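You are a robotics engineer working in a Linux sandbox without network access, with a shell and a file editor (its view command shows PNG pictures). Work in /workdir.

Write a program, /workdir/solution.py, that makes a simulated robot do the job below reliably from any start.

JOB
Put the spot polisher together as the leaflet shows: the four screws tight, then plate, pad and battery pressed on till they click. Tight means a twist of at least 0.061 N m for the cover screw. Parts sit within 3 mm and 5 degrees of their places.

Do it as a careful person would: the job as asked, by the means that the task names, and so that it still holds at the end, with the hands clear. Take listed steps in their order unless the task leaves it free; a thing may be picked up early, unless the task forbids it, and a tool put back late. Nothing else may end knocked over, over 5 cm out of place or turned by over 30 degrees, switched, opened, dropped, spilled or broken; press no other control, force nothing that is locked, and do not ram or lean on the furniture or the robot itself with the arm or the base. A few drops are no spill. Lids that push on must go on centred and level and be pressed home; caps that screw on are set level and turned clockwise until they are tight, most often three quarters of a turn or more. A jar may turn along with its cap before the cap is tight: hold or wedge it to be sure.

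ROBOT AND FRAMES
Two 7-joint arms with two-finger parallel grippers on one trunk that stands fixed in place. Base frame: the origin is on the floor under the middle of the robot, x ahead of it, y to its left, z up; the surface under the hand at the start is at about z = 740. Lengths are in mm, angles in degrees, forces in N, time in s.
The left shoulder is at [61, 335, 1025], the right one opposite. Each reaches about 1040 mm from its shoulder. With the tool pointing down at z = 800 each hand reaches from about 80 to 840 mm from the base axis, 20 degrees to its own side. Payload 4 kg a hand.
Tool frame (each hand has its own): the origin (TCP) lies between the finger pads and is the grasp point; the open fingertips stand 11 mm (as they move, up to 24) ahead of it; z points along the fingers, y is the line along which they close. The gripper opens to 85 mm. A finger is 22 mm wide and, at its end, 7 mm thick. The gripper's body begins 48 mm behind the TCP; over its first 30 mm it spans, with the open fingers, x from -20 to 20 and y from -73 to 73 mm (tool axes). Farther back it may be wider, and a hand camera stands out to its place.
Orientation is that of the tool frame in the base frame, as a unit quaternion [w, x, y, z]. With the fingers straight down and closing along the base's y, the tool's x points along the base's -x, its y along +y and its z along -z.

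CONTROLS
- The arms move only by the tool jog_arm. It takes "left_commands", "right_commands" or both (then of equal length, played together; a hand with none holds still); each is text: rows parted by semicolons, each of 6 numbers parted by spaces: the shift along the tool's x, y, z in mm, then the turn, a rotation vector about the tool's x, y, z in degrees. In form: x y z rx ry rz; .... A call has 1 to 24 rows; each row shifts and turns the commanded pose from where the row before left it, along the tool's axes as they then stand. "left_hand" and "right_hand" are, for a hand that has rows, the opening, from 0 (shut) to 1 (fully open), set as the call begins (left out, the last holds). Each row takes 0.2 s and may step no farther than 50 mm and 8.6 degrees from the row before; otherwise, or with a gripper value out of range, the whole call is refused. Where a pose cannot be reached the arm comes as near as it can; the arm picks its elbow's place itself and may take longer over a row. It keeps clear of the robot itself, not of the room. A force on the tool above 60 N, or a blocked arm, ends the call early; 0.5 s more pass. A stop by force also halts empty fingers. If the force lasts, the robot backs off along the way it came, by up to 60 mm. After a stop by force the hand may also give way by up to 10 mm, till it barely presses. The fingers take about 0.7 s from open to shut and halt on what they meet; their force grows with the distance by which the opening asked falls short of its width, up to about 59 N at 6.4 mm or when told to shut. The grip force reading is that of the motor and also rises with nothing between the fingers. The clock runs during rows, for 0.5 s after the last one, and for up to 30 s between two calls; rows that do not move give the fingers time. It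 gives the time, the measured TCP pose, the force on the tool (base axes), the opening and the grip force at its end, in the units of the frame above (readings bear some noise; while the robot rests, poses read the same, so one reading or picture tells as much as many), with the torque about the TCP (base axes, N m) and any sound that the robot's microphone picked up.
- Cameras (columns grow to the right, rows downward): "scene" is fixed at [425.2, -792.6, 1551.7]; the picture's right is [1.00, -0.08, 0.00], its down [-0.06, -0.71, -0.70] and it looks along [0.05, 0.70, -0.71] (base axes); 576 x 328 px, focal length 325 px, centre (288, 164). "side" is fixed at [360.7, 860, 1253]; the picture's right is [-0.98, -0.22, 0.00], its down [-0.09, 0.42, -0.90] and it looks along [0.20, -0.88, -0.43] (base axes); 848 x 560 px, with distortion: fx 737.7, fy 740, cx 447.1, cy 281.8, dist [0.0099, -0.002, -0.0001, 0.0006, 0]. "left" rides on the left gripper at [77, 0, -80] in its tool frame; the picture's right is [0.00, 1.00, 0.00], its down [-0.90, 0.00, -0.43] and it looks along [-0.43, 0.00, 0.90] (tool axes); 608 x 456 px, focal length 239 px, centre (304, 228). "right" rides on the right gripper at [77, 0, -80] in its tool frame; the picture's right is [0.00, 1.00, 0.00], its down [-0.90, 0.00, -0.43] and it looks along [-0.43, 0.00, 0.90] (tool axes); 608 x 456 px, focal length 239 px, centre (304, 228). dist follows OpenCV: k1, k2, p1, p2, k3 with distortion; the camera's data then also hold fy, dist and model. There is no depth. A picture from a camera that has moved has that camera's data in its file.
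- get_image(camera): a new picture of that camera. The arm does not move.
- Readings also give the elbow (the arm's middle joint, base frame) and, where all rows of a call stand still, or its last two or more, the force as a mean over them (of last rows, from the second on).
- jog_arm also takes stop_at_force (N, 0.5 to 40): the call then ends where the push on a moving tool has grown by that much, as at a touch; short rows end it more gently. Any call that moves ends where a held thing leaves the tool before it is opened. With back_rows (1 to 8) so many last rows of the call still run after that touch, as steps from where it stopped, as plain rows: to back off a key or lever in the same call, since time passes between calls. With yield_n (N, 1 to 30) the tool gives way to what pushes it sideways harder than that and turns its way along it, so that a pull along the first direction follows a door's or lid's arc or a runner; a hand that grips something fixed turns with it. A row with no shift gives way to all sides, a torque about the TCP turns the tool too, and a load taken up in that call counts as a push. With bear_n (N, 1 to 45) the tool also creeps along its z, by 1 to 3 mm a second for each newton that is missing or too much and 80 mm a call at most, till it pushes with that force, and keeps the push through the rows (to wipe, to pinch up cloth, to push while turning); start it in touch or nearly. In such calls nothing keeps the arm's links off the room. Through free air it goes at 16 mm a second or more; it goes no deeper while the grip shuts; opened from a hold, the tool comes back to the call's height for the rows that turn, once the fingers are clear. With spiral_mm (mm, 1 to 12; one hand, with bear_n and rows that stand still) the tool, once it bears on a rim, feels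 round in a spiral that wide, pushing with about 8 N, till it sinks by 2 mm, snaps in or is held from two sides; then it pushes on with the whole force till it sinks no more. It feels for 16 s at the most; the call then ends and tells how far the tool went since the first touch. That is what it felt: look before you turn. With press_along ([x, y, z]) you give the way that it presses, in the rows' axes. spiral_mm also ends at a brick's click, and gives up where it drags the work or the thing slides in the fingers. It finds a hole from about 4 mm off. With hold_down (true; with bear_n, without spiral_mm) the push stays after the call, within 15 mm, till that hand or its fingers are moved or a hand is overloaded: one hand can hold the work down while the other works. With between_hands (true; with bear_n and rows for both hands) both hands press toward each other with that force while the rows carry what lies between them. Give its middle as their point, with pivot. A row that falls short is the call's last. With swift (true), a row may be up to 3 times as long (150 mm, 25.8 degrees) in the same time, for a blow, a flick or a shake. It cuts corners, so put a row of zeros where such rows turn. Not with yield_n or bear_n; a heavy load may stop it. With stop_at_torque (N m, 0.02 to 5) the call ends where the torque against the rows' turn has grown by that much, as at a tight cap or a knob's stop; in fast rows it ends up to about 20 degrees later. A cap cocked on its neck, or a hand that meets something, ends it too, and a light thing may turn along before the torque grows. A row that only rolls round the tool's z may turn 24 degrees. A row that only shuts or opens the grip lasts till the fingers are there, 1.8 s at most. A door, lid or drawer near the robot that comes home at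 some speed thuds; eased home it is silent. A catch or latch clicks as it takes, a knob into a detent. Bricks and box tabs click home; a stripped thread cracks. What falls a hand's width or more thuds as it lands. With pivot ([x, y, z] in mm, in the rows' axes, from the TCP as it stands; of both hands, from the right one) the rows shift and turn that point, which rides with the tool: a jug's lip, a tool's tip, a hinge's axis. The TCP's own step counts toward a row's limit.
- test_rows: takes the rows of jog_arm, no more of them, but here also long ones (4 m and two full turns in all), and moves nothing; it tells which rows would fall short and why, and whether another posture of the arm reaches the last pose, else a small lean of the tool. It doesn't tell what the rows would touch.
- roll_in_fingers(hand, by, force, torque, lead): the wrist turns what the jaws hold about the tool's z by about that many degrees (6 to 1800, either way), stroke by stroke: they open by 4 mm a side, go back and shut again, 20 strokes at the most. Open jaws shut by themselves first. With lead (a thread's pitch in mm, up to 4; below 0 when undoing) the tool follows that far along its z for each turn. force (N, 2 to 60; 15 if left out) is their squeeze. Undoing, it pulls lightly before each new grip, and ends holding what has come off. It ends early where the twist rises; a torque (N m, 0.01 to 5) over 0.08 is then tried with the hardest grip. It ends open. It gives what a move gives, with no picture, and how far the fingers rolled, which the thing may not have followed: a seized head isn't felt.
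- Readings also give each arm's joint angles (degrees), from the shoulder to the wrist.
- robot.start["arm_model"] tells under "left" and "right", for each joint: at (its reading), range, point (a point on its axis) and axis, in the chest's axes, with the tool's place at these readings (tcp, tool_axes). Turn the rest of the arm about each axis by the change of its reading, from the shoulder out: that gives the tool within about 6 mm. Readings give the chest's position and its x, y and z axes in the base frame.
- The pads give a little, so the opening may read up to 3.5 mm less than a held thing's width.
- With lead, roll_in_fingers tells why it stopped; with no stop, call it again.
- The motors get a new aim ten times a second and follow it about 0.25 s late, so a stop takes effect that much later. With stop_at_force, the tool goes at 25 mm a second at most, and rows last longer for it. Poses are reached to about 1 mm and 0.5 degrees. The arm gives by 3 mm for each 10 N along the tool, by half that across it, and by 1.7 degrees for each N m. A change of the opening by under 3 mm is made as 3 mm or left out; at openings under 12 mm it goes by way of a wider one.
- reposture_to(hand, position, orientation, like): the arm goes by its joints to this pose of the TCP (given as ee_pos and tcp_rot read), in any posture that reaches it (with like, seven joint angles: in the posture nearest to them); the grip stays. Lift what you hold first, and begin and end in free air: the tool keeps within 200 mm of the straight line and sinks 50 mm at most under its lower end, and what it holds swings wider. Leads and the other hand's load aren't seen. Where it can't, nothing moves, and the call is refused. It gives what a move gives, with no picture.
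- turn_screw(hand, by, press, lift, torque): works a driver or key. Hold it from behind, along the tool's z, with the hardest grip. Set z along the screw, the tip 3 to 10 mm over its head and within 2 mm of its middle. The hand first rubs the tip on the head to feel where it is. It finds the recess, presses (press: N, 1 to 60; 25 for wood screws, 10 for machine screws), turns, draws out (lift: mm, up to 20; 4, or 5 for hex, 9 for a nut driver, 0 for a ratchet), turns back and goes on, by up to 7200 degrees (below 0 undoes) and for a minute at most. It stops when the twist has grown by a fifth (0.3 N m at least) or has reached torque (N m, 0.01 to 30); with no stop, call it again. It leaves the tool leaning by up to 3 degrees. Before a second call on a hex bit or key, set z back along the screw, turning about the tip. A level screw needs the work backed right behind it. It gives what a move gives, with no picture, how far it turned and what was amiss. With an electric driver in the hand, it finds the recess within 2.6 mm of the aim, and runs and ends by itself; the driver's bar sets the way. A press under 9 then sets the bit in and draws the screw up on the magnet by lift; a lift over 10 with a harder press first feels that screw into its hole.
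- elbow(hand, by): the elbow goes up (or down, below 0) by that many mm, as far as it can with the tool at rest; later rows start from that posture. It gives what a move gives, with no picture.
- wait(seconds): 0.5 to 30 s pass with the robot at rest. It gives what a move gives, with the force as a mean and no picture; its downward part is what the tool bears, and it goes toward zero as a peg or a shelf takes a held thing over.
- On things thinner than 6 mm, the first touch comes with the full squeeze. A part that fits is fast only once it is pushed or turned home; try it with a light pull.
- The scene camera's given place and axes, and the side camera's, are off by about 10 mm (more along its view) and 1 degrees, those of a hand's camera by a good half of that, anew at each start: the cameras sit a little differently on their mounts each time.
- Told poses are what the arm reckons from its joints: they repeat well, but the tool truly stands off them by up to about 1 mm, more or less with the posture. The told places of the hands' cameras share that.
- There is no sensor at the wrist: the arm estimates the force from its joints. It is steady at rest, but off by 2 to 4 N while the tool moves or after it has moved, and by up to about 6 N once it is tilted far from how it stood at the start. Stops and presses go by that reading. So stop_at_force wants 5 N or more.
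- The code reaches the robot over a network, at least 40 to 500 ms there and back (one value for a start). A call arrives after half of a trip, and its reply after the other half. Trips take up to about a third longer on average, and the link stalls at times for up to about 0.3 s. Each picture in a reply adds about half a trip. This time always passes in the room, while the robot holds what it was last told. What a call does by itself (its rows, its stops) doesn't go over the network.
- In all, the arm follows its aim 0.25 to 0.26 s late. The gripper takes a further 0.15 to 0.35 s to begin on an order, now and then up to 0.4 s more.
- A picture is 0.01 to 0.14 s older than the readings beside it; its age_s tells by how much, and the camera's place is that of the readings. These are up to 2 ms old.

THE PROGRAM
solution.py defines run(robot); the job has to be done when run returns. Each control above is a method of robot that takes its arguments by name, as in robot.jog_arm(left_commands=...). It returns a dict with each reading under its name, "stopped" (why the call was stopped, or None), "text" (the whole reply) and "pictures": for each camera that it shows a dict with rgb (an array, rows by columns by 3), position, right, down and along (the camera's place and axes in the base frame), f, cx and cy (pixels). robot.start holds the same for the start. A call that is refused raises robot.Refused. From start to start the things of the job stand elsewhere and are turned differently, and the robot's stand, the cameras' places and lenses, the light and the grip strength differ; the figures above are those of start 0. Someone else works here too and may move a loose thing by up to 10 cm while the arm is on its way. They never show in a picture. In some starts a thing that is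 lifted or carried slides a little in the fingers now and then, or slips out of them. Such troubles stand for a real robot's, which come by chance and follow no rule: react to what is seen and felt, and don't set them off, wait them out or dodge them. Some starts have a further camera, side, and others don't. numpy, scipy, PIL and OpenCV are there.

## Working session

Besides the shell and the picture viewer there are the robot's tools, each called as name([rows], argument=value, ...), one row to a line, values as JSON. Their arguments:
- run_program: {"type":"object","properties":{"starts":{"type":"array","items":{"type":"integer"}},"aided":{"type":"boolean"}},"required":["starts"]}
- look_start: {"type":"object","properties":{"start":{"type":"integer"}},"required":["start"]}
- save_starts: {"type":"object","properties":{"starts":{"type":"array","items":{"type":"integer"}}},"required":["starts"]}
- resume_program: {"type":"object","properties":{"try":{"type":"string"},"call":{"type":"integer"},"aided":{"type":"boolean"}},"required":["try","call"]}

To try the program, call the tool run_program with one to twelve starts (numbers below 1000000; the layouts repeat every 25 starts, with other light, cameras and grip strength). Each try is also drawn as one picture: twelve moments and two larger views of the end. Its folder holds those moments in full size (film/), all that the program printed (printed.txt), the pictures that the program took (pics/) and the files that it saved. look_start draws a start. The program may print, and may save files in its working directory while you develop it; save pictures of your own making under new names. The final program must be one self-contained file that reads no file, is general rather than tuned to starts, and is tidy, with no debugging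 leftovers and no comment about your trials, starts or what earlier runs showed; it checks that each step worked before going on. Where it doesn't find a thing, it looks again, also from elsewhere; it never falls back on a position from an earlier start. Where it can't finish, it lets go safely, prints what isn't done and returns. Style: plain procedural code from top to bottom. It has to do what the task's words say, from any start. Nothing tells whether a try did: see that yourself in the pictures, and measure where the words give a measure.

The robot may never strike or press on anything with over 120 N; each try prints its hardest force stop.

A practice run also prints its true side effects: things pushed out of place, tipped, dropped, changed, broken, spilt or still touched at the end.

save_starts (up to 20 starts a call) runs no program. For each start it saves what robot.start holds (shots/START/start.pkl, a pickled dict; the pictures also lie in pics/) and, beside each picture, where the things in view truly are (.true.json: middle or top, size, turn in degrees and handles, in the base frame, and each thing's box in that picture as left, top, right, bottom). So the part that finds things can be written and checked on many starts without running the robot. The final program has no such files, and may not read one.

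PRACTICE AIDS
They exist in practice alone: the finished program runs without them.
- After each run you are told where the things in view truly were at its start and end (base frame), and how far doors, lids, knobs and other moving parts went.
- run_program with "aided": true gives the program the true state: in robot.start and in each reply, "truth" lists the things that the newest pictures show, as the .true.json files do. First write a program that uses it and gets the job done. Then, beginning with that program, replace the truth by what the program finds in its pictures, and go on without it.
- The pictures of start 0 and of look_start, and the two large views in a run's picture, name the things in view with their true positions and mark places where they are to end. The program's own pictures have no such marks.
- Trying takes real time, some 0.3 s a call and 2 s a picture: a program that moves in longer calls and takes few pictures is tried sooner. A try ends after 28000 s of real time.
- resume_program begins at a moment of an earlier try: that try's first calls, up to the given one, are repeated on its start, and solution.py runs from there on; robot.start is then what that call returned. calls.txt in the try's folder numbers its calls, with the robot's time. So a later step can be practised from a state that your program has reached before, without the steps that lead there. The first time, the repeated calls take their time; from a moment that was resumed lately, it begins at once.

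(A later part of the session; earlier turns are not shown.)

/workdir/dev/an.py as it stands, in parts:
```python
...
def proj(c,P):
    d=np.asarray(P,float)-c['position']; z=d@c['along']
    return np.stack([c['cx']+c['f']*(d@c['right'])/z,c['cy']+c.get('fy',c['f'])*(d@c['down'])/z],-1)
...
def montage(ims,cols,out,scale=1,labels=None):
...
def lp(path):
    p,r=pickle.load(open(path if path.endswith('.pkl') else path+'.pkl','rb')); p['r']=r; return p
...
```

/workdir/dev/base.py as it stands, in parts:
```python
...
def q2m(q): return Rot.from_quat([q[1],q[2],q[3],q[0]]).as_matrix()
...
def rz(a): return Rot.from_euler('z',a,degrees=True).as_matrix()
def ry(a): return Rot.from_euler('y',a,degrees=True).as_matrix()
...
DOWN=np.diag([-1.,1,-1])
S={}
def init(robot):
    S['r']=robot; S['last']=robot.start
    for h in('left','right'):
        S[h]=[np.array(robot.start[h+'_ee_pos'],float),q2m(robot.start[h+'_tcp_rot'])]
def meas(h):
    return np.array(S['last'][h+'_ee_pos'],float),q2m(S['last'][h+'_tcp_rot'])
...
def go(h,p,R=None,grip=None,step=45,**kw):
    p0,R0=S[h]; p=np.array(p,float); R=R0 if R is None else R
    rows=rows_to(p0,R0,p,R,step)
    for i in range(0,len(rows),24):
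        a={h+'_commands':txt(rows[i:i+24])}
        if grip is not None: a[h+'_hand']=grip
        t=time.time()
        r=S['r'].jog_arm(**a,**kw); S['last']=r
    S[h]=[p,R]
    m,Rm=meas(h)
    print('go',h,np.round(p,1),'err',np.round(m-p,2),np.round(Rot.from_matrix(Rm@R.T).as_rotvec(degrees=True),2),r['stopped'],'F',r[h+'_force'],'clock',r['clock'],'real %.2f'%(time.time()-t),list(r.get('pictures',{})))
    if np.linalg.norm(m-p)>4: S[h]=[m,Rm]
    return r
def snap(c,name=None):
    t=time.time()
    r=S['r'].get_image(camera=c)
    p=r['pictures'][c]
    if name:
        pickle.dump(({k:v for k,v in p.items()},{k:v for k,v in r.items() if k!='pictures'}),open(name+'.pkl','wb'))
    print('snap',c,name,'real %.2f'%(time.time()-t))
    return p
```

View /workdir/tmp/a.png

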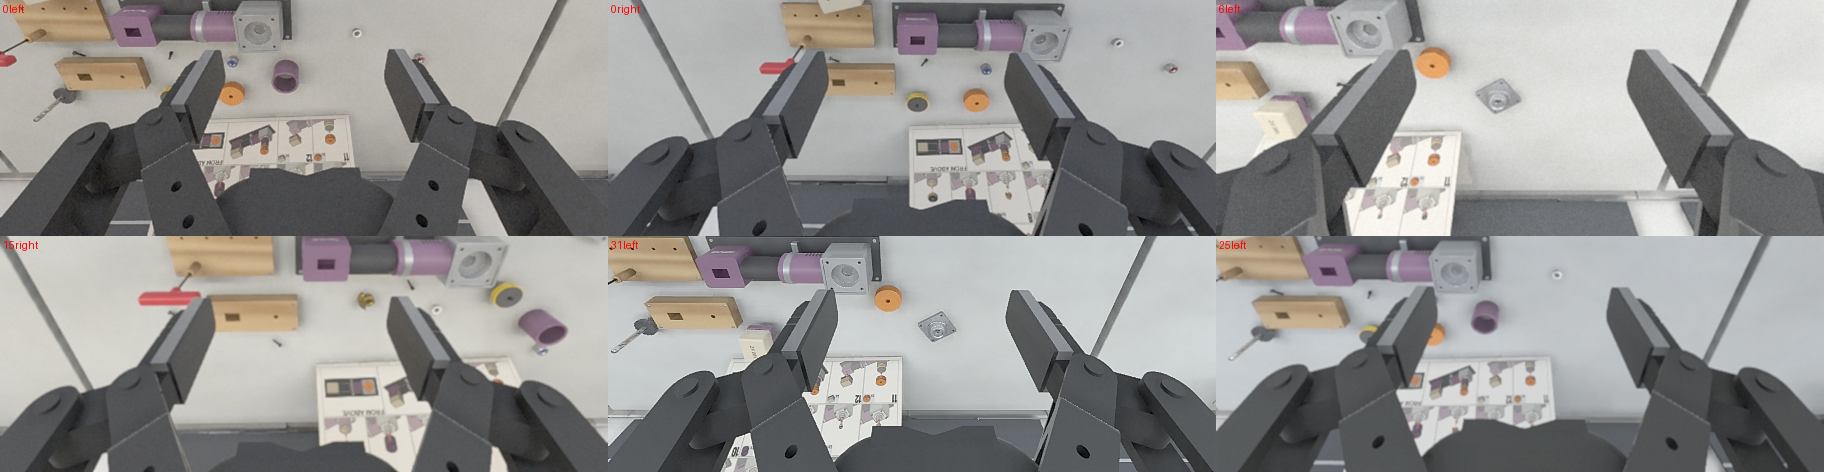

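```bash
cd /workdir
python3 - <<'E'
s=open('dev/base.py').read()
s=s.replace("    print('go'","    log('go'").replace("    print('snap'","    log('snap'").replace("S={}\n","S={}\ndef log(*a):\n    print(*a,file=open('log.txt','a'))\n")
s=s.replace("({k:v for k,v in p.items()},{k:v for k,v in r.items() if k!='pictures'})","({k:v for k,v in p.items()},{k:v for k,v in S['last'].items() if k!='pictures'})")
open('dev/base.py','w').write(s)
E
cat dev/base.py > solution.py; cat >> solution.py <<'E'
def run(robot):
    init(robot)
    go('left',[480,170,1000],rz(90)@DOWN)
    go('right',[480,-90,1050],rz(90)@ry(-62)@DOWN if False else rz(0)@DOWN)
    go('right',[480,-120,1050],rz(-90)@DOWN)
    go('right',[480,-120,1050],rz(-180)@DOWN)
    go('right',[480,-120,1050],rz(-270)@DOWN)
    go('right',[480,-10,1070],rz(90)@ry(-62)@DOWN)
    for yaw in (90,180,270):
        for g in (1,.6,.3,.1,0) if yaw!=180 else (0,):
            go('left',[480,170,1000],rz(yaw)@DOWN,g)
            r=robot.jog_arm(left_commands='0 0 0 0 0 0; 0 0 0 0 0 0'); S['last']=r
            log('grip',g,r['left_grip_width'],r['left_grip_force'],r['left_joint angles'],r['right_joint angles'])
            snap('right','g%d_%d'%(yaw,g*100))
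            if yaw==90: snap('left','own%d'%(g*100))
    go('right',[450,-300,1050])
    p=np.array([580,40,850.]);R=rz(180)@DOWN
    go('left',p,R)
    for d in [(0,0,0),(0,0,0),(.5,0,0),(.5,0,0),(.5,0,0),(.5,0,0),(-.5,0,0),(-.5,0,0),(-.5,0,0),(-.5,0,0),(0,.5,0),(0,.5,0),(0,.5,0),(0,.5,0),(0,-.5,0),(0,-.5,0),(0,-.5,0),(0,-.5,0),(0,0,-10),(0,0,-10),(0,0,10),(0,0,10),(0,0,0),(0,0,-20),(0,0,0)]:
        p=p+d; r=go('left',p,R); log('    T',r['left_wrist_torque'])
    c=snap('left'); m,Rm=meas('left'); log(Rm.T@(c['position']-m),Rm.T@c['along'],Rm.T@c['right'])
    for a in (5,5,5,20,20,-5,-5,-5,-20,-20):
        R=rz(a)@R; r=go('left',p,R); log('    T',r['left_wrist_torque'])
    c=snap('left'); m,Rm=meas('left'); log(Rm.T@(c['position']-m),Rm.T@c['along'],Rm.T@c['right'])
    r=robot.roll_in_fingers(hand='left',by=90,lead=0.8); log(r['text'])
    r=robot.wait(seconds=1); log(r['text'])
E
```

```text
(no output)
```

run_program(starts=[25], aided=true)

```text
start 25: the program ran to its end; ended at 83 s after 85 calls; force stops 0; side effects: none; picture: runs/007_start25/film.png
truly, at the start (base frame, mm): small red bearing middle [677.0, 361.0, 746.0], turned 56.0 degrees; spindle gear middle [771.0, -422.0, 780.0], turned 119.0 degrees; gear cover middle [452.0, 208.0, 751.0], turned -75.0 degrees; large blue bearing middle [682.0, -32.0, 747.0], turned -23.0 degrees; spindle spacer middle [615.0, 224.0, 744.0], turned -126.0 degrees; brass counterweight middle [399.0, -50.0, 746.0], turned 177.0 degrees; head shroud middle [711.0, 80.0, 761.0], turned -39.0 degrees; cover screw middle [670.0, -163.0, 743.0], turned 38.0 degrees; cover screw middle [664.0, -353.0, 743.0], turned 148.0 degrees; cover screw middle [429.0, -454.0, 743.0], turned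 -5.0 degrees; cover screw middle [492.0, -171.0, 743.0], turned -153.0 degrees; backing plate middle [770.0, -176.0, 755.0], turned 65.0 degrees; spot pad middle [768.0, -44.0, 751.0], turned 78.0 degrees; slim battery pack middle [495.0, -310.0, 769.0], turned 105.0 degrees; tee hex key middle [605.0, -395.0, 797.0], turned -90.0 degrees
truly, at the end (base frame, mm): small red bearing middle [677.0, 361.0, 746.0], turned 56.0 degrees; spindle gear middle [771.0, -422.0, 780.0], turned 119.0 degrees; gear cover middle [452.0, 208.0, 751.0], turned -75.0 degrees; large blue bearing middle [682.0, -32.0, 747.0], turned -23.0 degrees; spindle spacer middle [615.0, 224.0, 744.0], turned -126.0 degrees; brass counterweight middle [399.0, -50.0, 746.0], turned 177.0 degrees; head shroud middle [711.0, 80.0, 761.0], turned -39.0 degrees; cover screw middle [670.0, -163.0, 743.0], turned 38.0 degrees; cover screw middle [664.0, -353.0, 743.0], turned 148.0 degrees; cover screw middle [429.0, -454.0, 743.0], turned -5.0 degrees; cover screw middle [492.0, -171.0, 743.0], turned -153.0 degrees; backing plate middle [770.0, -176.0, 755.0], turned 65.0 degrees; spot pad middle [768.0, -44.0, 751.0], turned 78.0 degrees; slim battery pack middle [495.0, -310.0, 769.0], turned 105.0 degrees; tee hex key middle [605.0, -395.0, 797.0], turned -90.0 degrees; polisher leaflet middle [951.0, 19.0, 873.0], turned -88.0 degrees
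```

```bash
cd /workdir; grep -v '^snap' runs/007_start25/log.txt | grep -v '^right_\|chest' | sed 's/ real.*//; s/None //' | awk '/^    T/{printf "%s",$0; next}{printf "\n%s",$0}' | cut -c1-190; python3 - <<'E'
import sys; sys.path.insert(0,'dev')
from an import *
D='runs/007_start25/'
montage([(255*(lp(D+n)['rgb'][::-1,::-1][100:400,170:440]/255.)**.7).astype(np.uint8) for n in ['g90_100','g90_30','g90_0','g180_0','g270_100','g270_60','g270_30','g270_10']],4,'tmp/a.png',1.6)
E
```

```text
go left [ 480.  170. 1000.] err [ 0.4 -0.3 -0.5] [0.   0.16 0.16] F [-1.0, 0.0, 1.7] clock 3.0
go right [ 480.  -90. 1050.] err [-0.2  0.9 -0.8] [-0.23  0.   -0.11] F [-1.2, 1.0, 1.2] clock 4.3
go right [ 480. -120. 1050.] err [-0.3  0.4 -0.3] [-0.    0.16 -0.16] F [1.3, 2.2, 1.3] clock 7.3
go right [ 480. -120. 1050.] err [-0.6  0.4 -0.1] [ 0.    0.   -0.11] F [-1.2, 2.0, 0.0] clock 10.3
go right [ 480. -120. 1050.] err [ 0.2  0.3 -0.1] [ 0.08 -0.08 -0.32] F [-0.2, 0.4, 2.4] clock 13.2
go right [ 480.  -10. 1070.] err [-0.4  0.6  0. ] [-0.13  0.08  0.33] F [4.2, 1.7, -0.8] clock 15.4
go left [ 480.  170. 1000.] err [ 0.4  0.2 -0.4] [ 0.08  0.08 -0.16] F [-0.4, 0.0, 1.2] clock 16.1
grip 1 85.2 0.1 [7.0, 23.0, -19.9, 87.8, 8.1, 70.7, 61.9] [-8.8, 26.4, -21.2, 102.6, -63.7, 60.7, -61.5]
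go left [ 480.  170. 1000.] err [ 0.3  0.3 -0.1] [ 0.08  0.08 -0.16] F [-0.4, 0.0, 1.3] clock 18.5
grip 0.6 51.1 0.1 [7.0, 23.0, -19.9, 87.8, 8.1, 70.7, 61.9] [-8.8, 26.4, -21.2, 102.6, -63.7, 60.7, -61.5]
go left [ 480.  170. 1000.] err [ 0.3  0.4 -0.1] [ 0.08  0.08 -0.16] F [-0.4, 0.0, 1.2] clock 20.8
grip 0.3 25.2 0.0 [7.0, 23.0, -19.9, 87.8, 8.1, 70.7, 61.9] [-8.8, 26.4, -21.2, 102.6, -63.7, 60.7, -61.5]
go left [ 480.  170. 1000.] err [ 0.3  0.4 -0.1] [ 0.08  0.08 -0.16] F [-0.4, 0.0, 1.2] clock 23.1
grip 0.1 8.8 0.0 [7.0, 23.0, -19.9, 87.8, 8.1, 70.7, 61.9] [-8.8, 26.4, -21.2, 102.6, -63.7, 60.7, -61.5]
go left [ 480.  170. 1000.] err [ 0.3  0.4 -0.1] [ 0.08  0.08 -0.16] F [-0.3, 0.1, 1.2] clock 25.5
grip 0 0.0 48.8 [7.0, 23.0, -19.9, 87.8, 8.1, 70.7, 61.9] [-8.8, 26.4, -21.2, 102.6, -63.7, 60.7, -61.5]
go left [ 480.  170. 1000.] err [0.  0.4 0. ] [-0.11  0.   -0.11] F [2.3, 2.0, 2.5] clock 30.4
grip 0 0.0 48.7 [19.8, 21.5, -1.1, 88.4, 0.4, 70.1, -20.9] [-8.8, 26.4, -21.2, 102.6, -63.7, 60.7, -61.5]
go left [ 480.  170. 1000.] err [-0.2  0.2 -0.5] [ 0.08 -0.08  0.16] F [1.6, 0.1, 1.7] clock 35.1
grip 1 84.8 0.0 [32.8, 21.5, 17.2, 89.1, -6.5, 70.2, -104.4] [-8.8, 26.4, -21.2, 102.6, -63.7, 60.7, -61.5]
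go left [ 480.  170. 1000.] err [-0.1  0.3 -0.4] [-0.   -0.16 -0.16] F [1.7, 0.2, 1.5] clock 37.6
grip 0.6 50.9 0.1 [32.8, 21.5, 17.2, 89.1, -6.5, 70.2, -104.4] [-8.8, 26.4, -21.2, 102.6, -63.7, 60.7, -61.5]
go left [ 480.  170. 1000.] err [-0.1  0.2 -0.4] [-0.   -0.16 -0.16] F [1.7, 0.2, 1.6] clock 40.0
grip 0.3 25.9 0.1 [32.8, 21.5, 17.2, 89.1, -6.6, 70.2, -104.4] [-8.8, 26.4, -21.2, 102.6, -63.7, 60.7, -61.5]
go left [ 480.  170. 1000.] err [-0.1  0.2 -0.4] [-0.   -0.16 -0.16] F [1.8, 0.1, 1.6] clock 42.2
grip 0.1 7.9 0.0 [32.8, 21.5, 17.2, 89.1, -6.6, 70.2, -104.4] [-8.8, 26.4, -21.2, 102.6, -63.7, 60.7, -61.5]
go left [ 480.  170. 1000.] err [-0.1  0.2 -0.4] [-0.   -0.16 -0.16] F [1.7, 0.1, 1.6] clock 44.5
grip 0 0.0 49.1 [32.8, 21.5, 17.2, 89.1, -6.6, 70.2, -104.4] [-8.8, 26.4, -21.2, 102.6, -63.7, 60.7, -61.5]
go right [ 450. -300. 1050.] err [-0.6  0.4 -0.5] [-0.06 -0.1  -0.15] F [2.0, 3.0, -2.5] clock 47.5
go left [580.  40. 850.] err [ 0.3  0.6 -0.7] [ 0.11  0.11 -0.23] F [0.3, 0.3, 3.0] clock 50.5
go left [580.  40. 850.] err [-0.2  0.6 -0.4] [ 0.    0.11 -0.11] F [0.4, 0.5, 3.0] clock 51.2    T [-0.05, 0.14, -0.23]
go left [580.  40. 850.] err [-0.2  0.6 -0.3] [0.   0.11 0.  ] F [0.4, 0.5, 3.0] clock 52.0    T [-0.04, 0.15, -0.22]
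go left [580.5  40.  850. ] err [ 0.2 -0.1 -0.3] [0.   0.11 0.  ] F [0.1, 0.0, 2.8] clock 52.8    T [-0.09, 0.03, -0.09]
go left [581.  40. 850.] err [-0.5  0.2 -0.1] [0.   0.11 0.  ] F [0.1, 0.4, 2.8] clock 53.5    T [-0.05, 0.0, -0.01]
go left [581.5  40.  850. ] err [ 0.   0.5 -0.1] [0.   0.11 0.  ] F [-0.3, 0.9, 2.7] clock 54.3    T [-0.13, 0.0, -0.09]
go left [582.  40. 850.] err [-0.6  0.4 -0.2] [0.   0.11 0.  ] F [-0.3, 0.8, 2.8] clock 55.1    T [-0.13, 0.02, -0.1]
go left [581.5  40.  850. ] err [-0.1  0.4 -0.1] [0.   0.11 0.  ] F [-0.2, 0.9, 2.8] clock 55.8    T [-0.13, 0.02, -0.08]
go left [581.  40. 850.] err [ 0.4  0.4 -0.2] [0.   0.11 0.  ] F [-0.3, 0.9, 2.8] clock 56.6    T [-0.12, 0.04, -0.09]
go left [580.5  40.  850. ] err [ 0.   0.1 -0.2] [ 0.    0.11 -0.11] F [0.1, 1.1, 3.1] clock 57.3    T [-0.05, 0.0, -0.11]
go left [580.  40. 850.] err [ 0.6  0.1 -0.2] [0.   0.11 0.  ] F [0.1, 1.1, 3.1] clock 58.1    T [-0.07, -0.01, -0.12]
go left [580.   40.5 850. ] err [ 0.5 -0.4 -0.3] [0.   0.11 0.  ] F [0.1, 1.1, 3.1] clock 58.9    T [-0.09, 0.0, -0.1]
go left [580.  41. 850.] err [ 0.4  0.5 -0.2] [0.   0.11 0.  ] F [-0.1, 1.5, 3.0] clock 59.6    T [-0.08, 0.03, -0.13]
go left [580.   41.5 850. ] err [ 0.4 -0.1 -0.1] [0.   0.11 0.  ] F [-0.2, 1.5, 2.9] clock 60.4    T [-0.09, 0.01, -0.15]
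go left [580.  42. 850.] err [ 0.5  0.3 -0.2] [0.   0.11 0.  ] F [-0.2, 1.4, 2.6] clock 61.2    T [-0.16, -0.17, -0.09]
go left [580.   41.5 850. ] err [ 0.5  0.7 -0.1] [0.   0.11 0.  ] F [-0.1, 1.3, 2.6] clock 61.9    T [-0.15, -0.17, -0.08]
go left [580.  41. 850.] err [ 0.3  0.2 -0.2] [ 0.    0.11 -0.11] F [0.3, 1.4, 2.8] clock 62.7    T [-0.14, -0.03, 0.02]
go left [580.   40.5 850. ] err [ 0.4  0.8 -0.2] [0.   0.11 0.  ] F [0.4, 1.3, 2.8] clock 63.5    T [-0.13, -0.04, 0.03]
go left [580.  40. 850.] err [-0.5  0.3 -0.3] [ 0.    0.11 -0.11] F [0.1, 1.9, 3.0] clock 64.2    T [-0.21, 0.09, -0.03]
go left [580.  40. 840.] err [-0.6  0.4 -0.3] [ 0.11  0.11 -0.11] F [0.1, 0.7, 3.5] clock 65.0    T [0.0, 0.12, 0.13]
go left [580.  40. 830.] err [-0.2 -0.4 -0.2] [0.11 0.11 0.  ] F [1.6, 1.4, 3.2] clock 65.8    T [-0.03, 0.32, -0.07]
go left [580.  40. 840.] err [-0.6  0.2 -0.2] [0.   0.11 0.  ] F [1.1, 0.7, 1.8] clock 66.5    T [0.2, 0.12, -0.11]
go left [580.  40. 850.] err [-0.2  0.9 -1.1] [0.   0.11 0.  ] F [1.9, 1.3, 1.4] clock 67.3    T [-0.17, 0.44, -0.25]
go left [580.  40. 850.] err [-0.2  0.9 -1. ] [0.   0.11 0.  ] F [1.9, 1.3, 1.5] clock 68.0    T [-0.16, 0.42, -0.2]
go left [580.  40. 830.] err [ 0.1  0.  -0.7] [ 0.11  0.11 -0.11] F [0.9, 0.4, 3.1] clock 68.8    T [-0.14, 0.28, 0.2]
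go left [580.  40. 830.] err [ 0.2  0.1 -0.6] [0.   0.11 0.  ] F [0.7, 0.5, 3.1] clock 69.6    T [-0.14, 0.27, 0.19]
[ 77.44024496  -0.3        -79.95504024] [-4.30996136e-01 -4.00000000e-04  9.02363796e-01] [7.999992e-07 1.000000e+00 3.999992e-04]
go left [580.  40. 830.] err [ 0.2  0.1 -0.6] [-0.    0.11  0.04] F [0.6, -0.4, 3.6] clock 70.4    T [0.15, 0.05, 0.15]
go left [580.  40. 830.] err [ 0.3  0.3 -0.7] [-0.01  0.11  0.1 ] F [1.0, -0.7, 2.9] clock 71.2    T [0.13, 0.19, 0.22]
go left [580.  40. 830.] err [-0.1  0.1 -0.6] [-0.01  0.11  0.06] F [1.7, 1.2, 2.5] clock 72.1    T [-0.02, 0.14, -0.06]
go left [580.  40. 830.] err [ 0.1 -0.2 -0.2] [-0.03  0.11 -0.09] F [1.5, 0.8, 2.6] clock 73.3    T [-0.09, 0.27, -0.01]
go left [580.  40. 830.] err [-0.2  0.4 -0.1] [-0.15  0.05  0.03] F [1.5, 0.5, 3.0] clock 74.4    T [0.1, 0.25, 0.12]
go left [580.  40. 830.] err [-0.6  0.1 -0.4] [-0.2   0.16  0.16] F [1.3, 0.2, 2.9] clock 75.2    T [0.15, 0.26, 0.08]
go left [580.  40. 830.] err [ 0.3  0.6 -0.1] [-0.04  0.11  0.03] F [2.0, -0.5, 2.4] clock 76.0    T [-0.05, 0.26, 0.0]
go left [580.  40. 830.] err [ 0.   0.4 -0.2] [-0.04  0.11 -0.23] F [1.1, 0.0, 1.9] clock 76.7    T [0.16, 0.19, -0.01]
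go left [580.  40. 830.] err [-0.2 -0.2  0.1] [-0.02  0.11  0.04] F [0.9, 0.8, 1.6] clock 77.9    T [0.09, 0.19, -0.16]
go left [580.  40. 830.] err [ 0.1 -0.3 -0.4] [ 0.11  0.23 -0.23] F [1.2, 0.0, 1.4] clock 79.1    T [0.12, 0.16, -0.01]
[ 77.18044408  -0.36886998 -79.90909202] [-0.43079347  0.00173372  0.90253045] [ 0.002  1.    -0.001]
clock: 81.2
left_ee_pos: [580.1, 39.8, 829.9]
left_tcp_rot: [-0.001, 1.0, 0.0, -0.002]
left_force: [1.0, 0.0, 1.3]
left_mean force: [1.03, 0.04, 1.3]
left_wrist_torque: [0.12, 0.14, -0.02]
left_grip_width: 0.0
left_grip_force: 48.8
left_joint angles: [26.9, 50.3, -4.4, 69.3, 3.8, 60.7, -31.5]
left_elbow: [350.9, 187.9, 1293.8]
fingers rolled: 0.0
strokes: 0
stopped: the jaws are shut, and hold nothing
clock: 82.8
left_ee_pos: [580.1, 39.8, 829.9]
left_tcp_rot: [-0.001, 1.0, 0.0, -0.002]
left_force: [1.0, 0.0, 1.4]
left_mean force: [1.03, 0.02, 1.31]
left_wrist_torque: [0.1, 0.16, -0.01]
left_grip_width: 0.0
left_grip_force: 48.9
left_joint angles: [26.9, 50.3, -4.4, 69.3, 3.8, 60.7, -31.5]
left_elbow: [350.9, 187.9, 1293.8]
```

View /workdir/tmp/a.png

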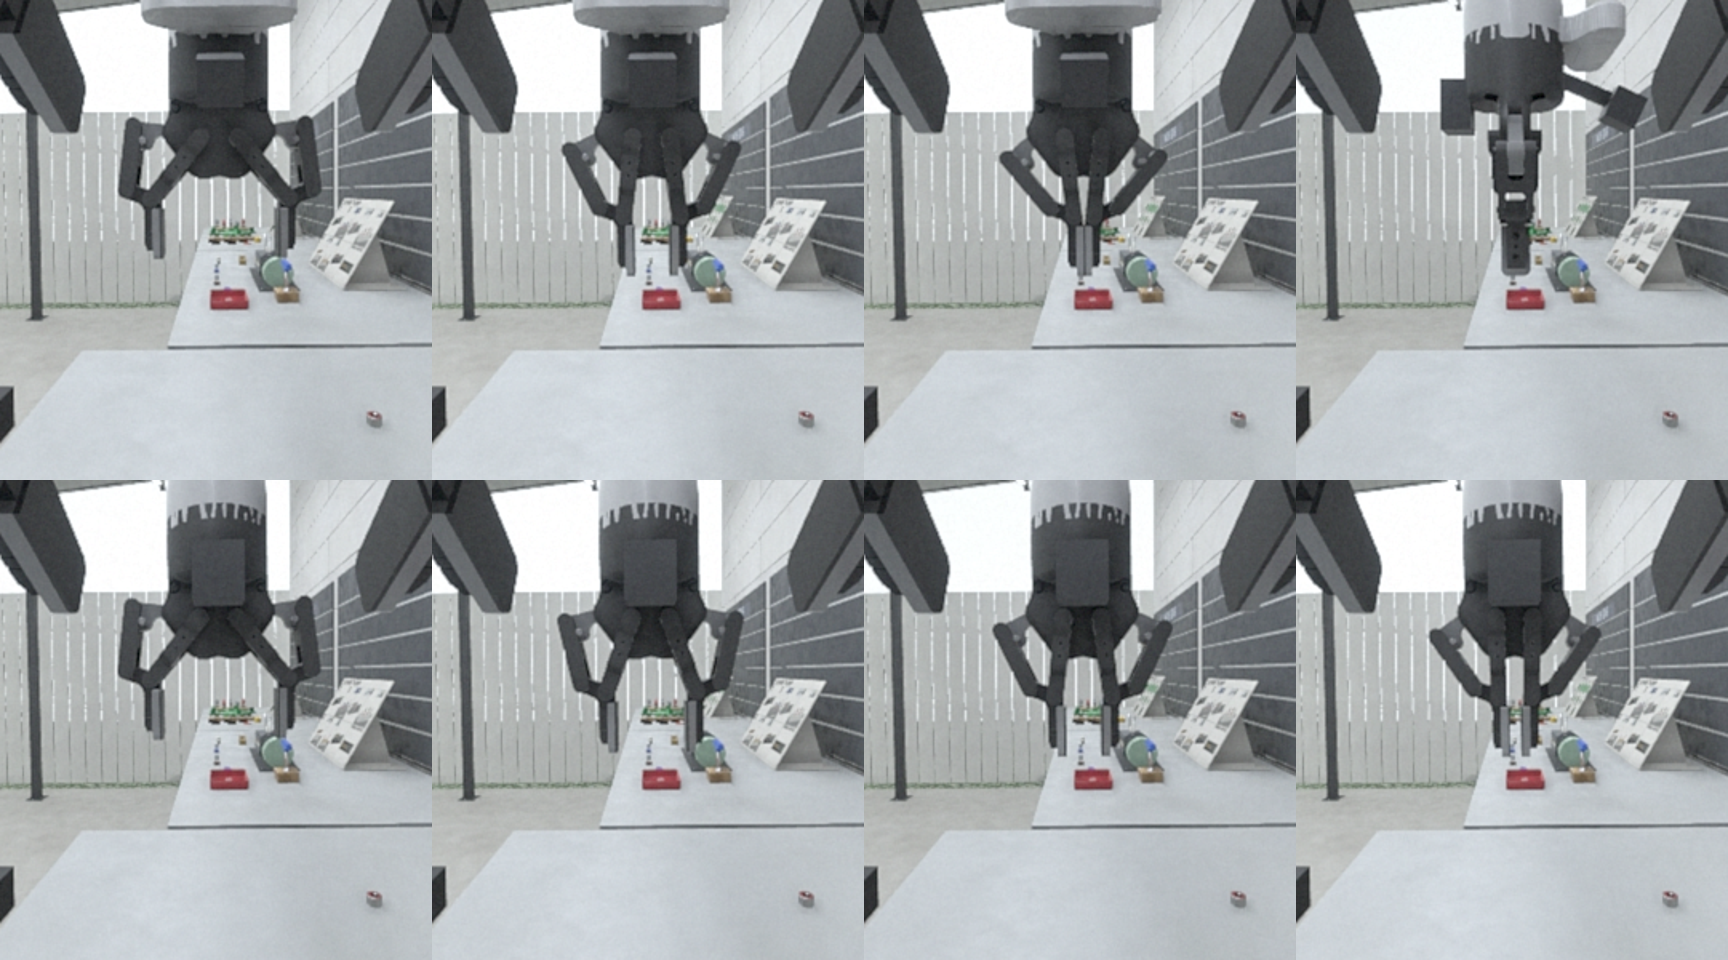

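```bash
cd /workdir; python3 - <<'E'
import sys; sys.path.insert(0,'dev')
from an import *
from base import q2m
D='runs/007_start25/'
ims=[]
for n,ax in [('g270_100',1),('g270_30',1),('g270_0',1),('g180_0',0)]:
    c=lp(D+n);r=c['r'];R=q2m(r['left_tcp_rot']);p=np.array(r['left_ee_pos'])
    s=2
    a,z=np.meshgrid(np.arange(-110,110,1/s),np.arange(-170,40,1/s))
    P=p+a[...,None]*R[:,ax]+z[...,None]*R[:,2]
    if ax==1: P=P+[0,-11,0]
    uv=proj(c,P).astype(np.float32)
    im=cv2.remap(c['rgb'],uv[...,0]-.5,uv[...,1]-.5,cv2.INTER_CUBIC); im=(255*(im/255.)**.6).astype(np.uint8)
    for k in range(-100,101,20): im[::3,(k+110)*s]=(255,0,0) if k else (0,255,0)
    for k in range(-160,40,20): im[(k+170)*s,::3]=(255,0,0) if k else (0,255,0)
    ims.append(im)
montage(ims,4,'tmp/a.png')
montage([(255*(lp(D+n)['rgb'][230:400,154:454]/255.)**.6).astype(np.uint8) for n in ['own100','own30','own10']],3,'tmp/b.png',2)
E
```

```text
(no output)
```

View /workdir/tmp/a.png

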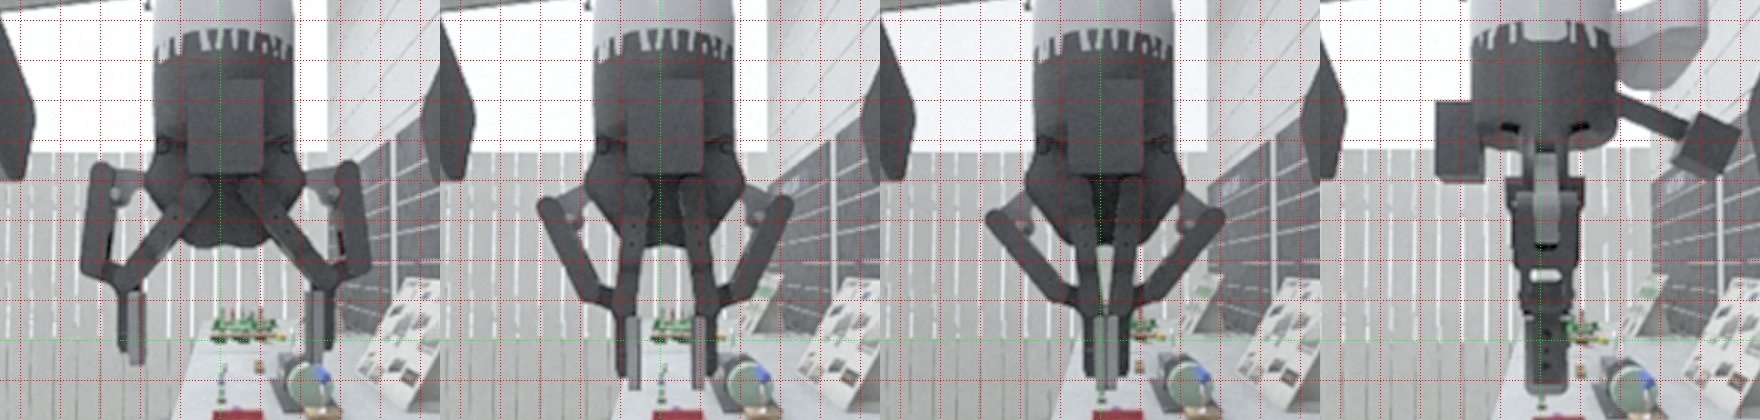

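View /workdir/tmp/b.png

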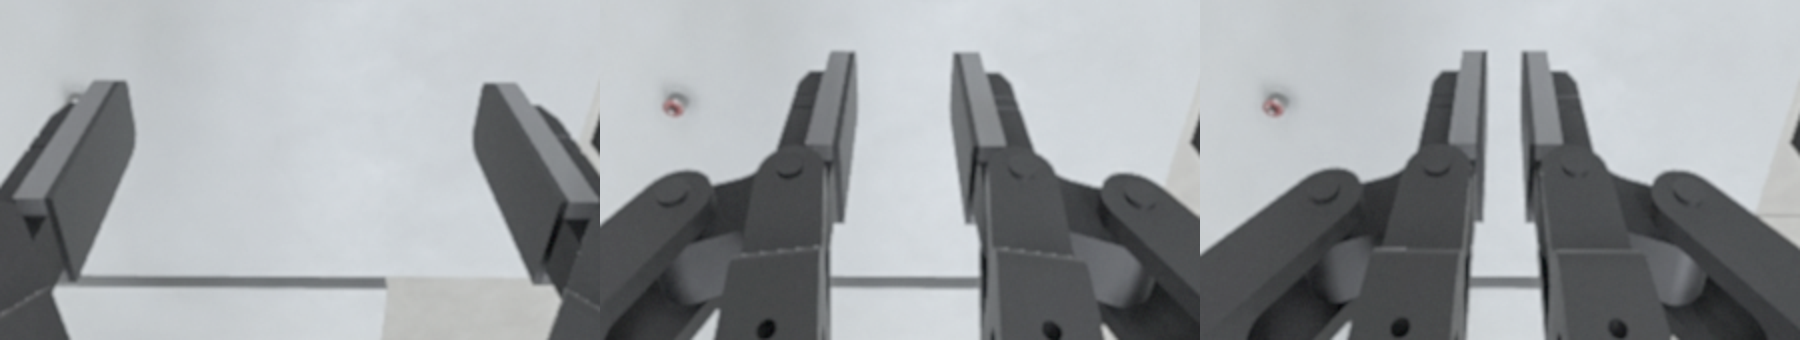

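```bash
cd /workdir; python3 - <<'E'
import sys; sys.path.insert(0,'dev')
from an import *
from base import q2m,Rot
for pat,h in [('own*','left'),('g*','right')]:
    o=[]
    for f in glob.glob('runs/007_start25/'+pat+'.pkl'):
        c=lp(f);r=c['r'];R=q2m(r[h+'_tcp_rot']);p=np.array(r[h+'_ee_pos'])
        o.append(np.r_[R.T@(c['position']-p),R.T@c['along'],R.T@c['right']])
    print(np.mean(o,0).round(4),np.std(o,0).round(3))
E
mkdir -p src; cat > src/10_head.py <<'E'
"""Assembles the spot polisher. Lengths are in mm, angles in degrees, poses are 4 x 4 matrices."""
import itertools

import cv2
import numpy as np
from scipy.spatial.transform import Rotation

HANDS = ("left", "right")
SIDE = {"left": 1, "right": -1}
UP = np.array([0.0, 0.0, 1.0])
DOWN = np.diag([-1.0, 1.0, -1.0, 1.0])
S = {}


class Trouble(Exception):
    """A step did not work out."""


# ---------------------------------------------------------------- poses

def shift(x=0.0, y=0.0, z=0.0):
    T = np.eye(4)
    T[:3, 3] = x, y, z
    return T


def turn(x=0.0, y=0.0, z=0.0):
    T = np.eye(4)
    T[:3, :3] = cv2.Rodrigues(np.radians([x, y, z], dtype=float))[0]
    return T


def nudge(step):
    return shift(*step[:3]) @ turn(*step[3:])


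def inv(T):
    out = np.eye(4)
    out[:3, :3] = T[:3, :3].T
    out[:3, 3] = -T[:3, :3].T @ T[:3, 3]
    return out


def carry(T, points):
    return np.asarray(points, float) @ T[:3, :3].T + T[:3, 3]


def rotvec(T):
    return Rotation.from_matrix(T[:3, :3]).as_rotvec(degrees=True)


def norm(v):
    return np.sqrt(np.sum(np.square(v), axis=-1))


def unit(v):
    return v / (norm(v)[..., None] + 1e-9)


def wrap(angle, period=360.0):
    return (angle + period / 2) % period - period / 2


def heading(v):
    return np.degrees(np.arctan2(v[1], v[0]))


def angle_between(a, b):
    return np.degrees(np.arccos(np.clip(unit(a) @ unit(b), -1, 1)))


def swing(a, b):
    """The shortest turn that takes direction a to direction b."""
    return turn(*(unit(np.cross(a, b)) * angle_between(a, b)))


def apart(A, B):
    return norm(A[:3, 3] - B[:3, 3]), norm(rotvec(inv(A) @ B))


def tool_pose(place, yaw, lean=0.0):
    """Fingers down, camera on the side that yaw names, fingers leaning toward that side by lean."""
    return shift(*place) @ turn(z=yaw) @ turn(y=-lean) @ turn(z=180) @ DOWN
E
cat > src/20_arm.py <<'E'


# ---------------------------------------------------------------- arms

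def posture(hand, T):
    """Shoulder-to-wrist distance, forearm roll, wrist bend and hand roll with the elbow up."""
    z = T[:3, 2]
    span = T[:3, 3] - 309.5 * z - S["shoulder"][hand]
    reach = norm(span)
    along = min((reach ** 2 + 420.8 ** 2 - 314.3 ** 2) / (2 * reach), 420.0)
    hinge = unit(np.cross(UP, span))
    elbow = (along * span + np.sqrt(420.8 ** 2 - along ** 2) * np.cross(span, hinge)) / reach
    forearm = unit(span - elbow)
    bend_axis = unit(np.cross(forearm, z))
    roll = heading([bend_axis @ -T[:3, 1], bend_axis @ -T[:3, 0]])
    return reach, angle_between(hinge, bend_axis), angle_between(forearm, z), roll


def strain(hand, T):
    """How awkward a pose is for an arm; infinite where it is out of reach."""
    reach, forearm_roll, bend, roll = posture(hand, T)
    wrist = T[:3, 3] - 309.5 * T[:3, 2]
    if not (330 < reach < 724 and forearm_roll < 100 and 22 < bend < 111 and abs(roll) < 150 and wrist[0] > 230):
        return np.inf
    return (roll / 150) ** 4 + (forearm_roll / 100) ** 2 + max(0, reach - 680) / 60


def call(name, **args):
    reply = getattr(S["robot"], name)(**args)
    S["reading"].update({k: v for k, v in reply.items() if k.startswith(HANDS)})
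    return reply


def where(hand):
    w, x, y, z = S["reading"][hand + "_tcp_rot"]
    T = shift(*S["reading"][hand + "_ee_pos"])
    T[:3, :3] = Rotation.from_quat([x, y, z, w]).as_matrix()
    return T


def opening(hand):
    return S["reading"][hand + "_grip_width"]


def jog(hand, poses, width=None, **options):
    """Plays the poses as rows. Gives the last reply; it is marked as stopped if the arm fell short."""
    for first in range(0, len(poses), 24):
        rows = []
        for T in poses[first:first + 24]:
            step = inv(S["aim"][hand]) @ T
            rows.append(" ".join("%.3f" % v for v in (*step[:3, 3], *rotvec(step))))
            S["aim"][hand] = T
        args = dict(options, **{hand + "_commands": "; ".join(rows)})
        if width is not None and first == 0:
            args[hand + "_hand"] = float(np.clip(width / 85, 0, 1))
        reply = call("jog_arm", **args)
        off, twist = apart(where(hand), S["aim"][hand])
        if reply["stopped"] or off > 2.5 or twist > 1.2 or "bear_n" in options:
            S["aim"][hand] = where(hand)
        if reply["stopped"] or ((off > 6 or twist > 4) and "bear_n" not in options):
            return dict(reply, stopped=reply["stopped"] or "fell short")
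    return reply


def between(A, B, stride=45.0, extra=0.0):
    """Poses along the straight way from A to B; extra adds whole turns about the vertical."""
    leans = [rotvec(swing(-UP, T[:3, 2])) for T in (A, B)]
    yaws = [heading((turn(*-lean) @ T)[:3, 0]) for lean, T in zip(leans, (A, B))]
    spin = wrap(yaws[1] - yaws[0]) + extra
    count = int(max(norm(B[:3, 3] - A[:3, 3]) / stride, np.hypot(norm(leans[1] - leans[0]), spin) / 7.5)) + 1
    return [turn(*(leans[0] + t * (leans[1] - leans[0]))) @ turn(z=yaws[0] + t * spin + 180) @ DOWN
            + shift(*(A[:3, 3] + t * (B[:3, 3] - A[:3, 3]))) - np.eye(4)
            for t in np.arange(1, count + 1) / count]


def way(hand, A, B, stride=45.0, roll=None):
    """The way from A to B on which the hand does not roll past its stop."""
    poses = between(A, B, stride)
    rolls = np.unwrap([posture(hand, A)[3] if roll is None else roll] + [posture(hand, T)[3] for T in poses], period=360)
    over = 360 * round((rolls[-1] - posture(hand, B)[3]) / 360)
    return between(A, B, stride, -over) if over else poses


def hand_roll(hand):
    return -SIDE[hand] * S["reading"][hand + "_joint angles"][6]


def move(hand, targets, stride=45.0, width=None, **options):
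    """Goes through the targets on straight ways; tells whether it arrived."""
    poses, last, roll = [], S["aim"][hand], hand_roll(hand)
    for T in targets:
        poses += way(hand, last, T, stride, roll)
        last, roll = T, None
    return not jog(hand, poses, width, **options)["stopped"]
E
cat > dev/build.py <<'E'
import sys,glob
parts=sorted(glob.glob('/workdir/src/*.py'))+['/workdir/'+a for a in sys.argv[1:]]
open('/workdir/solution.py','w').write(''.join(open(p).read() for p in parts))
E
cat > dev/exp_survey.py <<'E'

import pickle
def log(*a): print(*a,file=open('log.txt','a'))
def run(robot):
    S.update(robot=robot,reading=dict(robot.start),shoulder={h:np.array([61,335.*SIDE[h],1025]) for h in HANDS})
    S['aim']={h:where(h) for h in HANDS}
    out=[]
    def keep(h,p,truth):
        out.append(dict(hand=h,pic={k:(v if k!='rgb' else cv2.imencode('.png',v)[1]) for k,v in p.items()},tool=where(h),width=opening(h),truth=truth))
    for h in HANDS: keep(h,robot.start['pictures'][h],robot.start.get('truth'))
    def go(h,T):
        ok=move(h,[T]); log(h,T[:3,3].round(),ok,np.round(posture(h,where(h))),S['reading'][h+'_joint angles'],S['reading']['clock'] if 0 else '')
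    go('right',tool_pose((400,-420,1000),-20))
    for h in HANDS:
        s=SIDE[h]
        for x,y,yaw,lean in [(490,330,0,0),(670,330,0,22),(670,50,0,25),(490,60,-60,0)][::s]:
            go(h,tool_pose((x,s*y,970),s*yaw,lean))
            r=robot.get_image(camera=h); keep(h,r['pictures'][h],r.get('truth'))
        if h=='left': go(h,tool_pose((380,500,1000),20))
    pickle.dump(out,open('survey.pkl','wb'))
E
python3 dev/build.py dev/exp_survey.py; python3 - <<'E'
import sys; sys.path.insert(0,'.')
from solution import *
S.update(shoulder={h:np.array([61,335.*SIDE[h],1025]) for h in HANDS})
print(tool_pose((480,170,1000),0,20).round(2))
for yaw,j7 in((-90,62),(0,-21),(90,-104)): print(np.round(posture('left',tool_pose((480,170,1000),yaw))),j7)
print(np.round(posture('right',tool_pose((419,-187,1071),180))),146)
print(np.round(posture('right',tool_pose((480,-10,1070),-90,-62))),[-63.7, 60.7, -61.5])
A=tool_pose((480,170,1000),-170);B=tool_pose((600,100,900),110,30)
p=way('left',A,B);print(len(p),[int(posture('left',T)[3]) for T in p],apart(p[-1],B),max(apart(a,b)[1] for a,b in zip([A]+p,p)))
E
```

```text
[ 7.65855e+01 -5.03600e-01 -8.00690e+01 -4.29300e-01  1.50000e-03
  9.03200e-01  2.30000e-03  1.00000e+00 -6.00000e-04] [0.    0.    0.049 0.    0.    0.    0.    0.    0.   ]
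[ 7.73801e+01 -6.23400e-01 -8.05026e+01 -4.30700e-01  1.60000e-03
  9.02600e-01 -2.00000e-04  1.00000e+00 -1.70000e-03] [0.03  0.    0.044 0.    0.    0.    0.    0.    0.   ]
[[ 9.4e-01 -0.0e+00  3.4e-01  4.8e+02]
 [-0.0e+00 -1.0e+00  0.0e+00  1.7e+02]
 [ 3.4e-01 -0.0e+00 -9.4e-01  1.0e+03]
 [ 0.0e+00  0.0e+00  0.0e+00  1.0e+00]]
[533.   0.  70.  69.] 62
[533.   0.  70. -21.] -21
[ 533.    0.   70. -111.] -104
[ 526.    0.   79. -158.] 146
[463.  71.  68.  58.] [-63.7, 60.7, -61.5]
59 [155, 162, 169, 176, -176, -169, -162, -155, -147, -140, -133, -126, -119, -112, -105, -98, -90, -83, -76, -69, -62, -54, -47, -40, -33, -25, -18, -11, -4, 3, 10, 17, 25, 32, 39, 47, 54, 61, 69, 76, 83, 91, 98, 106, 113, 121, 128, 136, 143, 151, 158, 166, 173, -178, -170, -163, -155, -147, -139] (np.float64(0.0), np.float64(1.384784092053899e-07)) 7.474916957202129
```

```bash
cd /workdir; sed -i 's/return between(A, B, stride, -over)/return between(A, B, stride, over)/; s/return -SIDE\[hand\] \* S\["reading"\]/return SIDE[hand] * S["reading"]/' src/20_arm.py
python3 - <<'E'
s=open('dev/exp_survey.py').read()
s=s.replace("    pickle.dump(out,open('survey.pkl','wb'))\n","""    pickle.dump(out,open('survey.pkl','wb'))
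    T={t['name']:t for t in robot.start['truth']}
    key=np.array(T['tee hex key']['centre']); red=T['small red bearing']['centre']
    out.clear()
    def look(h,P,yaw,lean,dist):
        R=tool_pose((0,0,0),yaw,lean)[:3,:3]; p=np.array(P)-R@[-.43,0,.9]*dist-R@[77,0,-80]
        q=where(h)[:3,3]
        move(h,[S['aim'][h]+shift(0,0,max(0,900-q[2]))-np.eye(4),tool_pose((p[0],p[1],max(900,p[2])),yaw,lean)]); go(h,tool_pose(p,yaw,lean))
        r=robot.get_image(camera=h); keep(h,r['pictures'][h],r.get('truth'))
    if red[0] in (522,759):
        P=[t['centre'] for t in robot.start['truth'] if t['name']=='cover screw' and t['tilt']<10][0]
        for yaw,lean in((0,25),(20,10),(90,0),(150,-10)): look('right',P,yaw,lean,150)
    if red[0] in (717,565,771,663):
        for yaw,lean in((0,30),(40,25),(-40,25)): look('right',T['slim battery pack']['centre'],yaw,lean,200)
    if red[0] in (458,683):
        for yaw,lean in((0,30),(40,25),(-40,25)): look('right',T['spindle gear']['centre'],yaw,lean,200)
    if red[0]==677:
        go('right',tool_pose((400,-450,1000),0))
        H=key+[-25,435,0]
        p=np.array([H[0],H[1],850]);go('left',tool_pose(p+[0,0,60],0))
        for d in [(0,0,0),(.4,0,0),(.4,0,0),(.4,0,0),(.4,0,0),(-.4,0,0),(-.4,0,0),(0,.4,0),(0,.4,0),(0,.4,0),(0,-.4,0),(0,-.4,0),(0,0,-10),(0,0,10),(0,0,-10),(0,0,10),(20,0,0),(-20,0,0),(0,20,0),(0,-20,0)]:
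            p=p+d; go('left',tool_pose(p,0)); r=robot.get_image(camera='left'); keep('left',r['pictures']['left'],p.copy())
    pickle.dump(out,open('close.pkl','wb'))
""")
open('dev/exp_survey.py','w').write(s)
E
python3 dev/build.py dev/exp_survey.py
```

```text
(no output)
```

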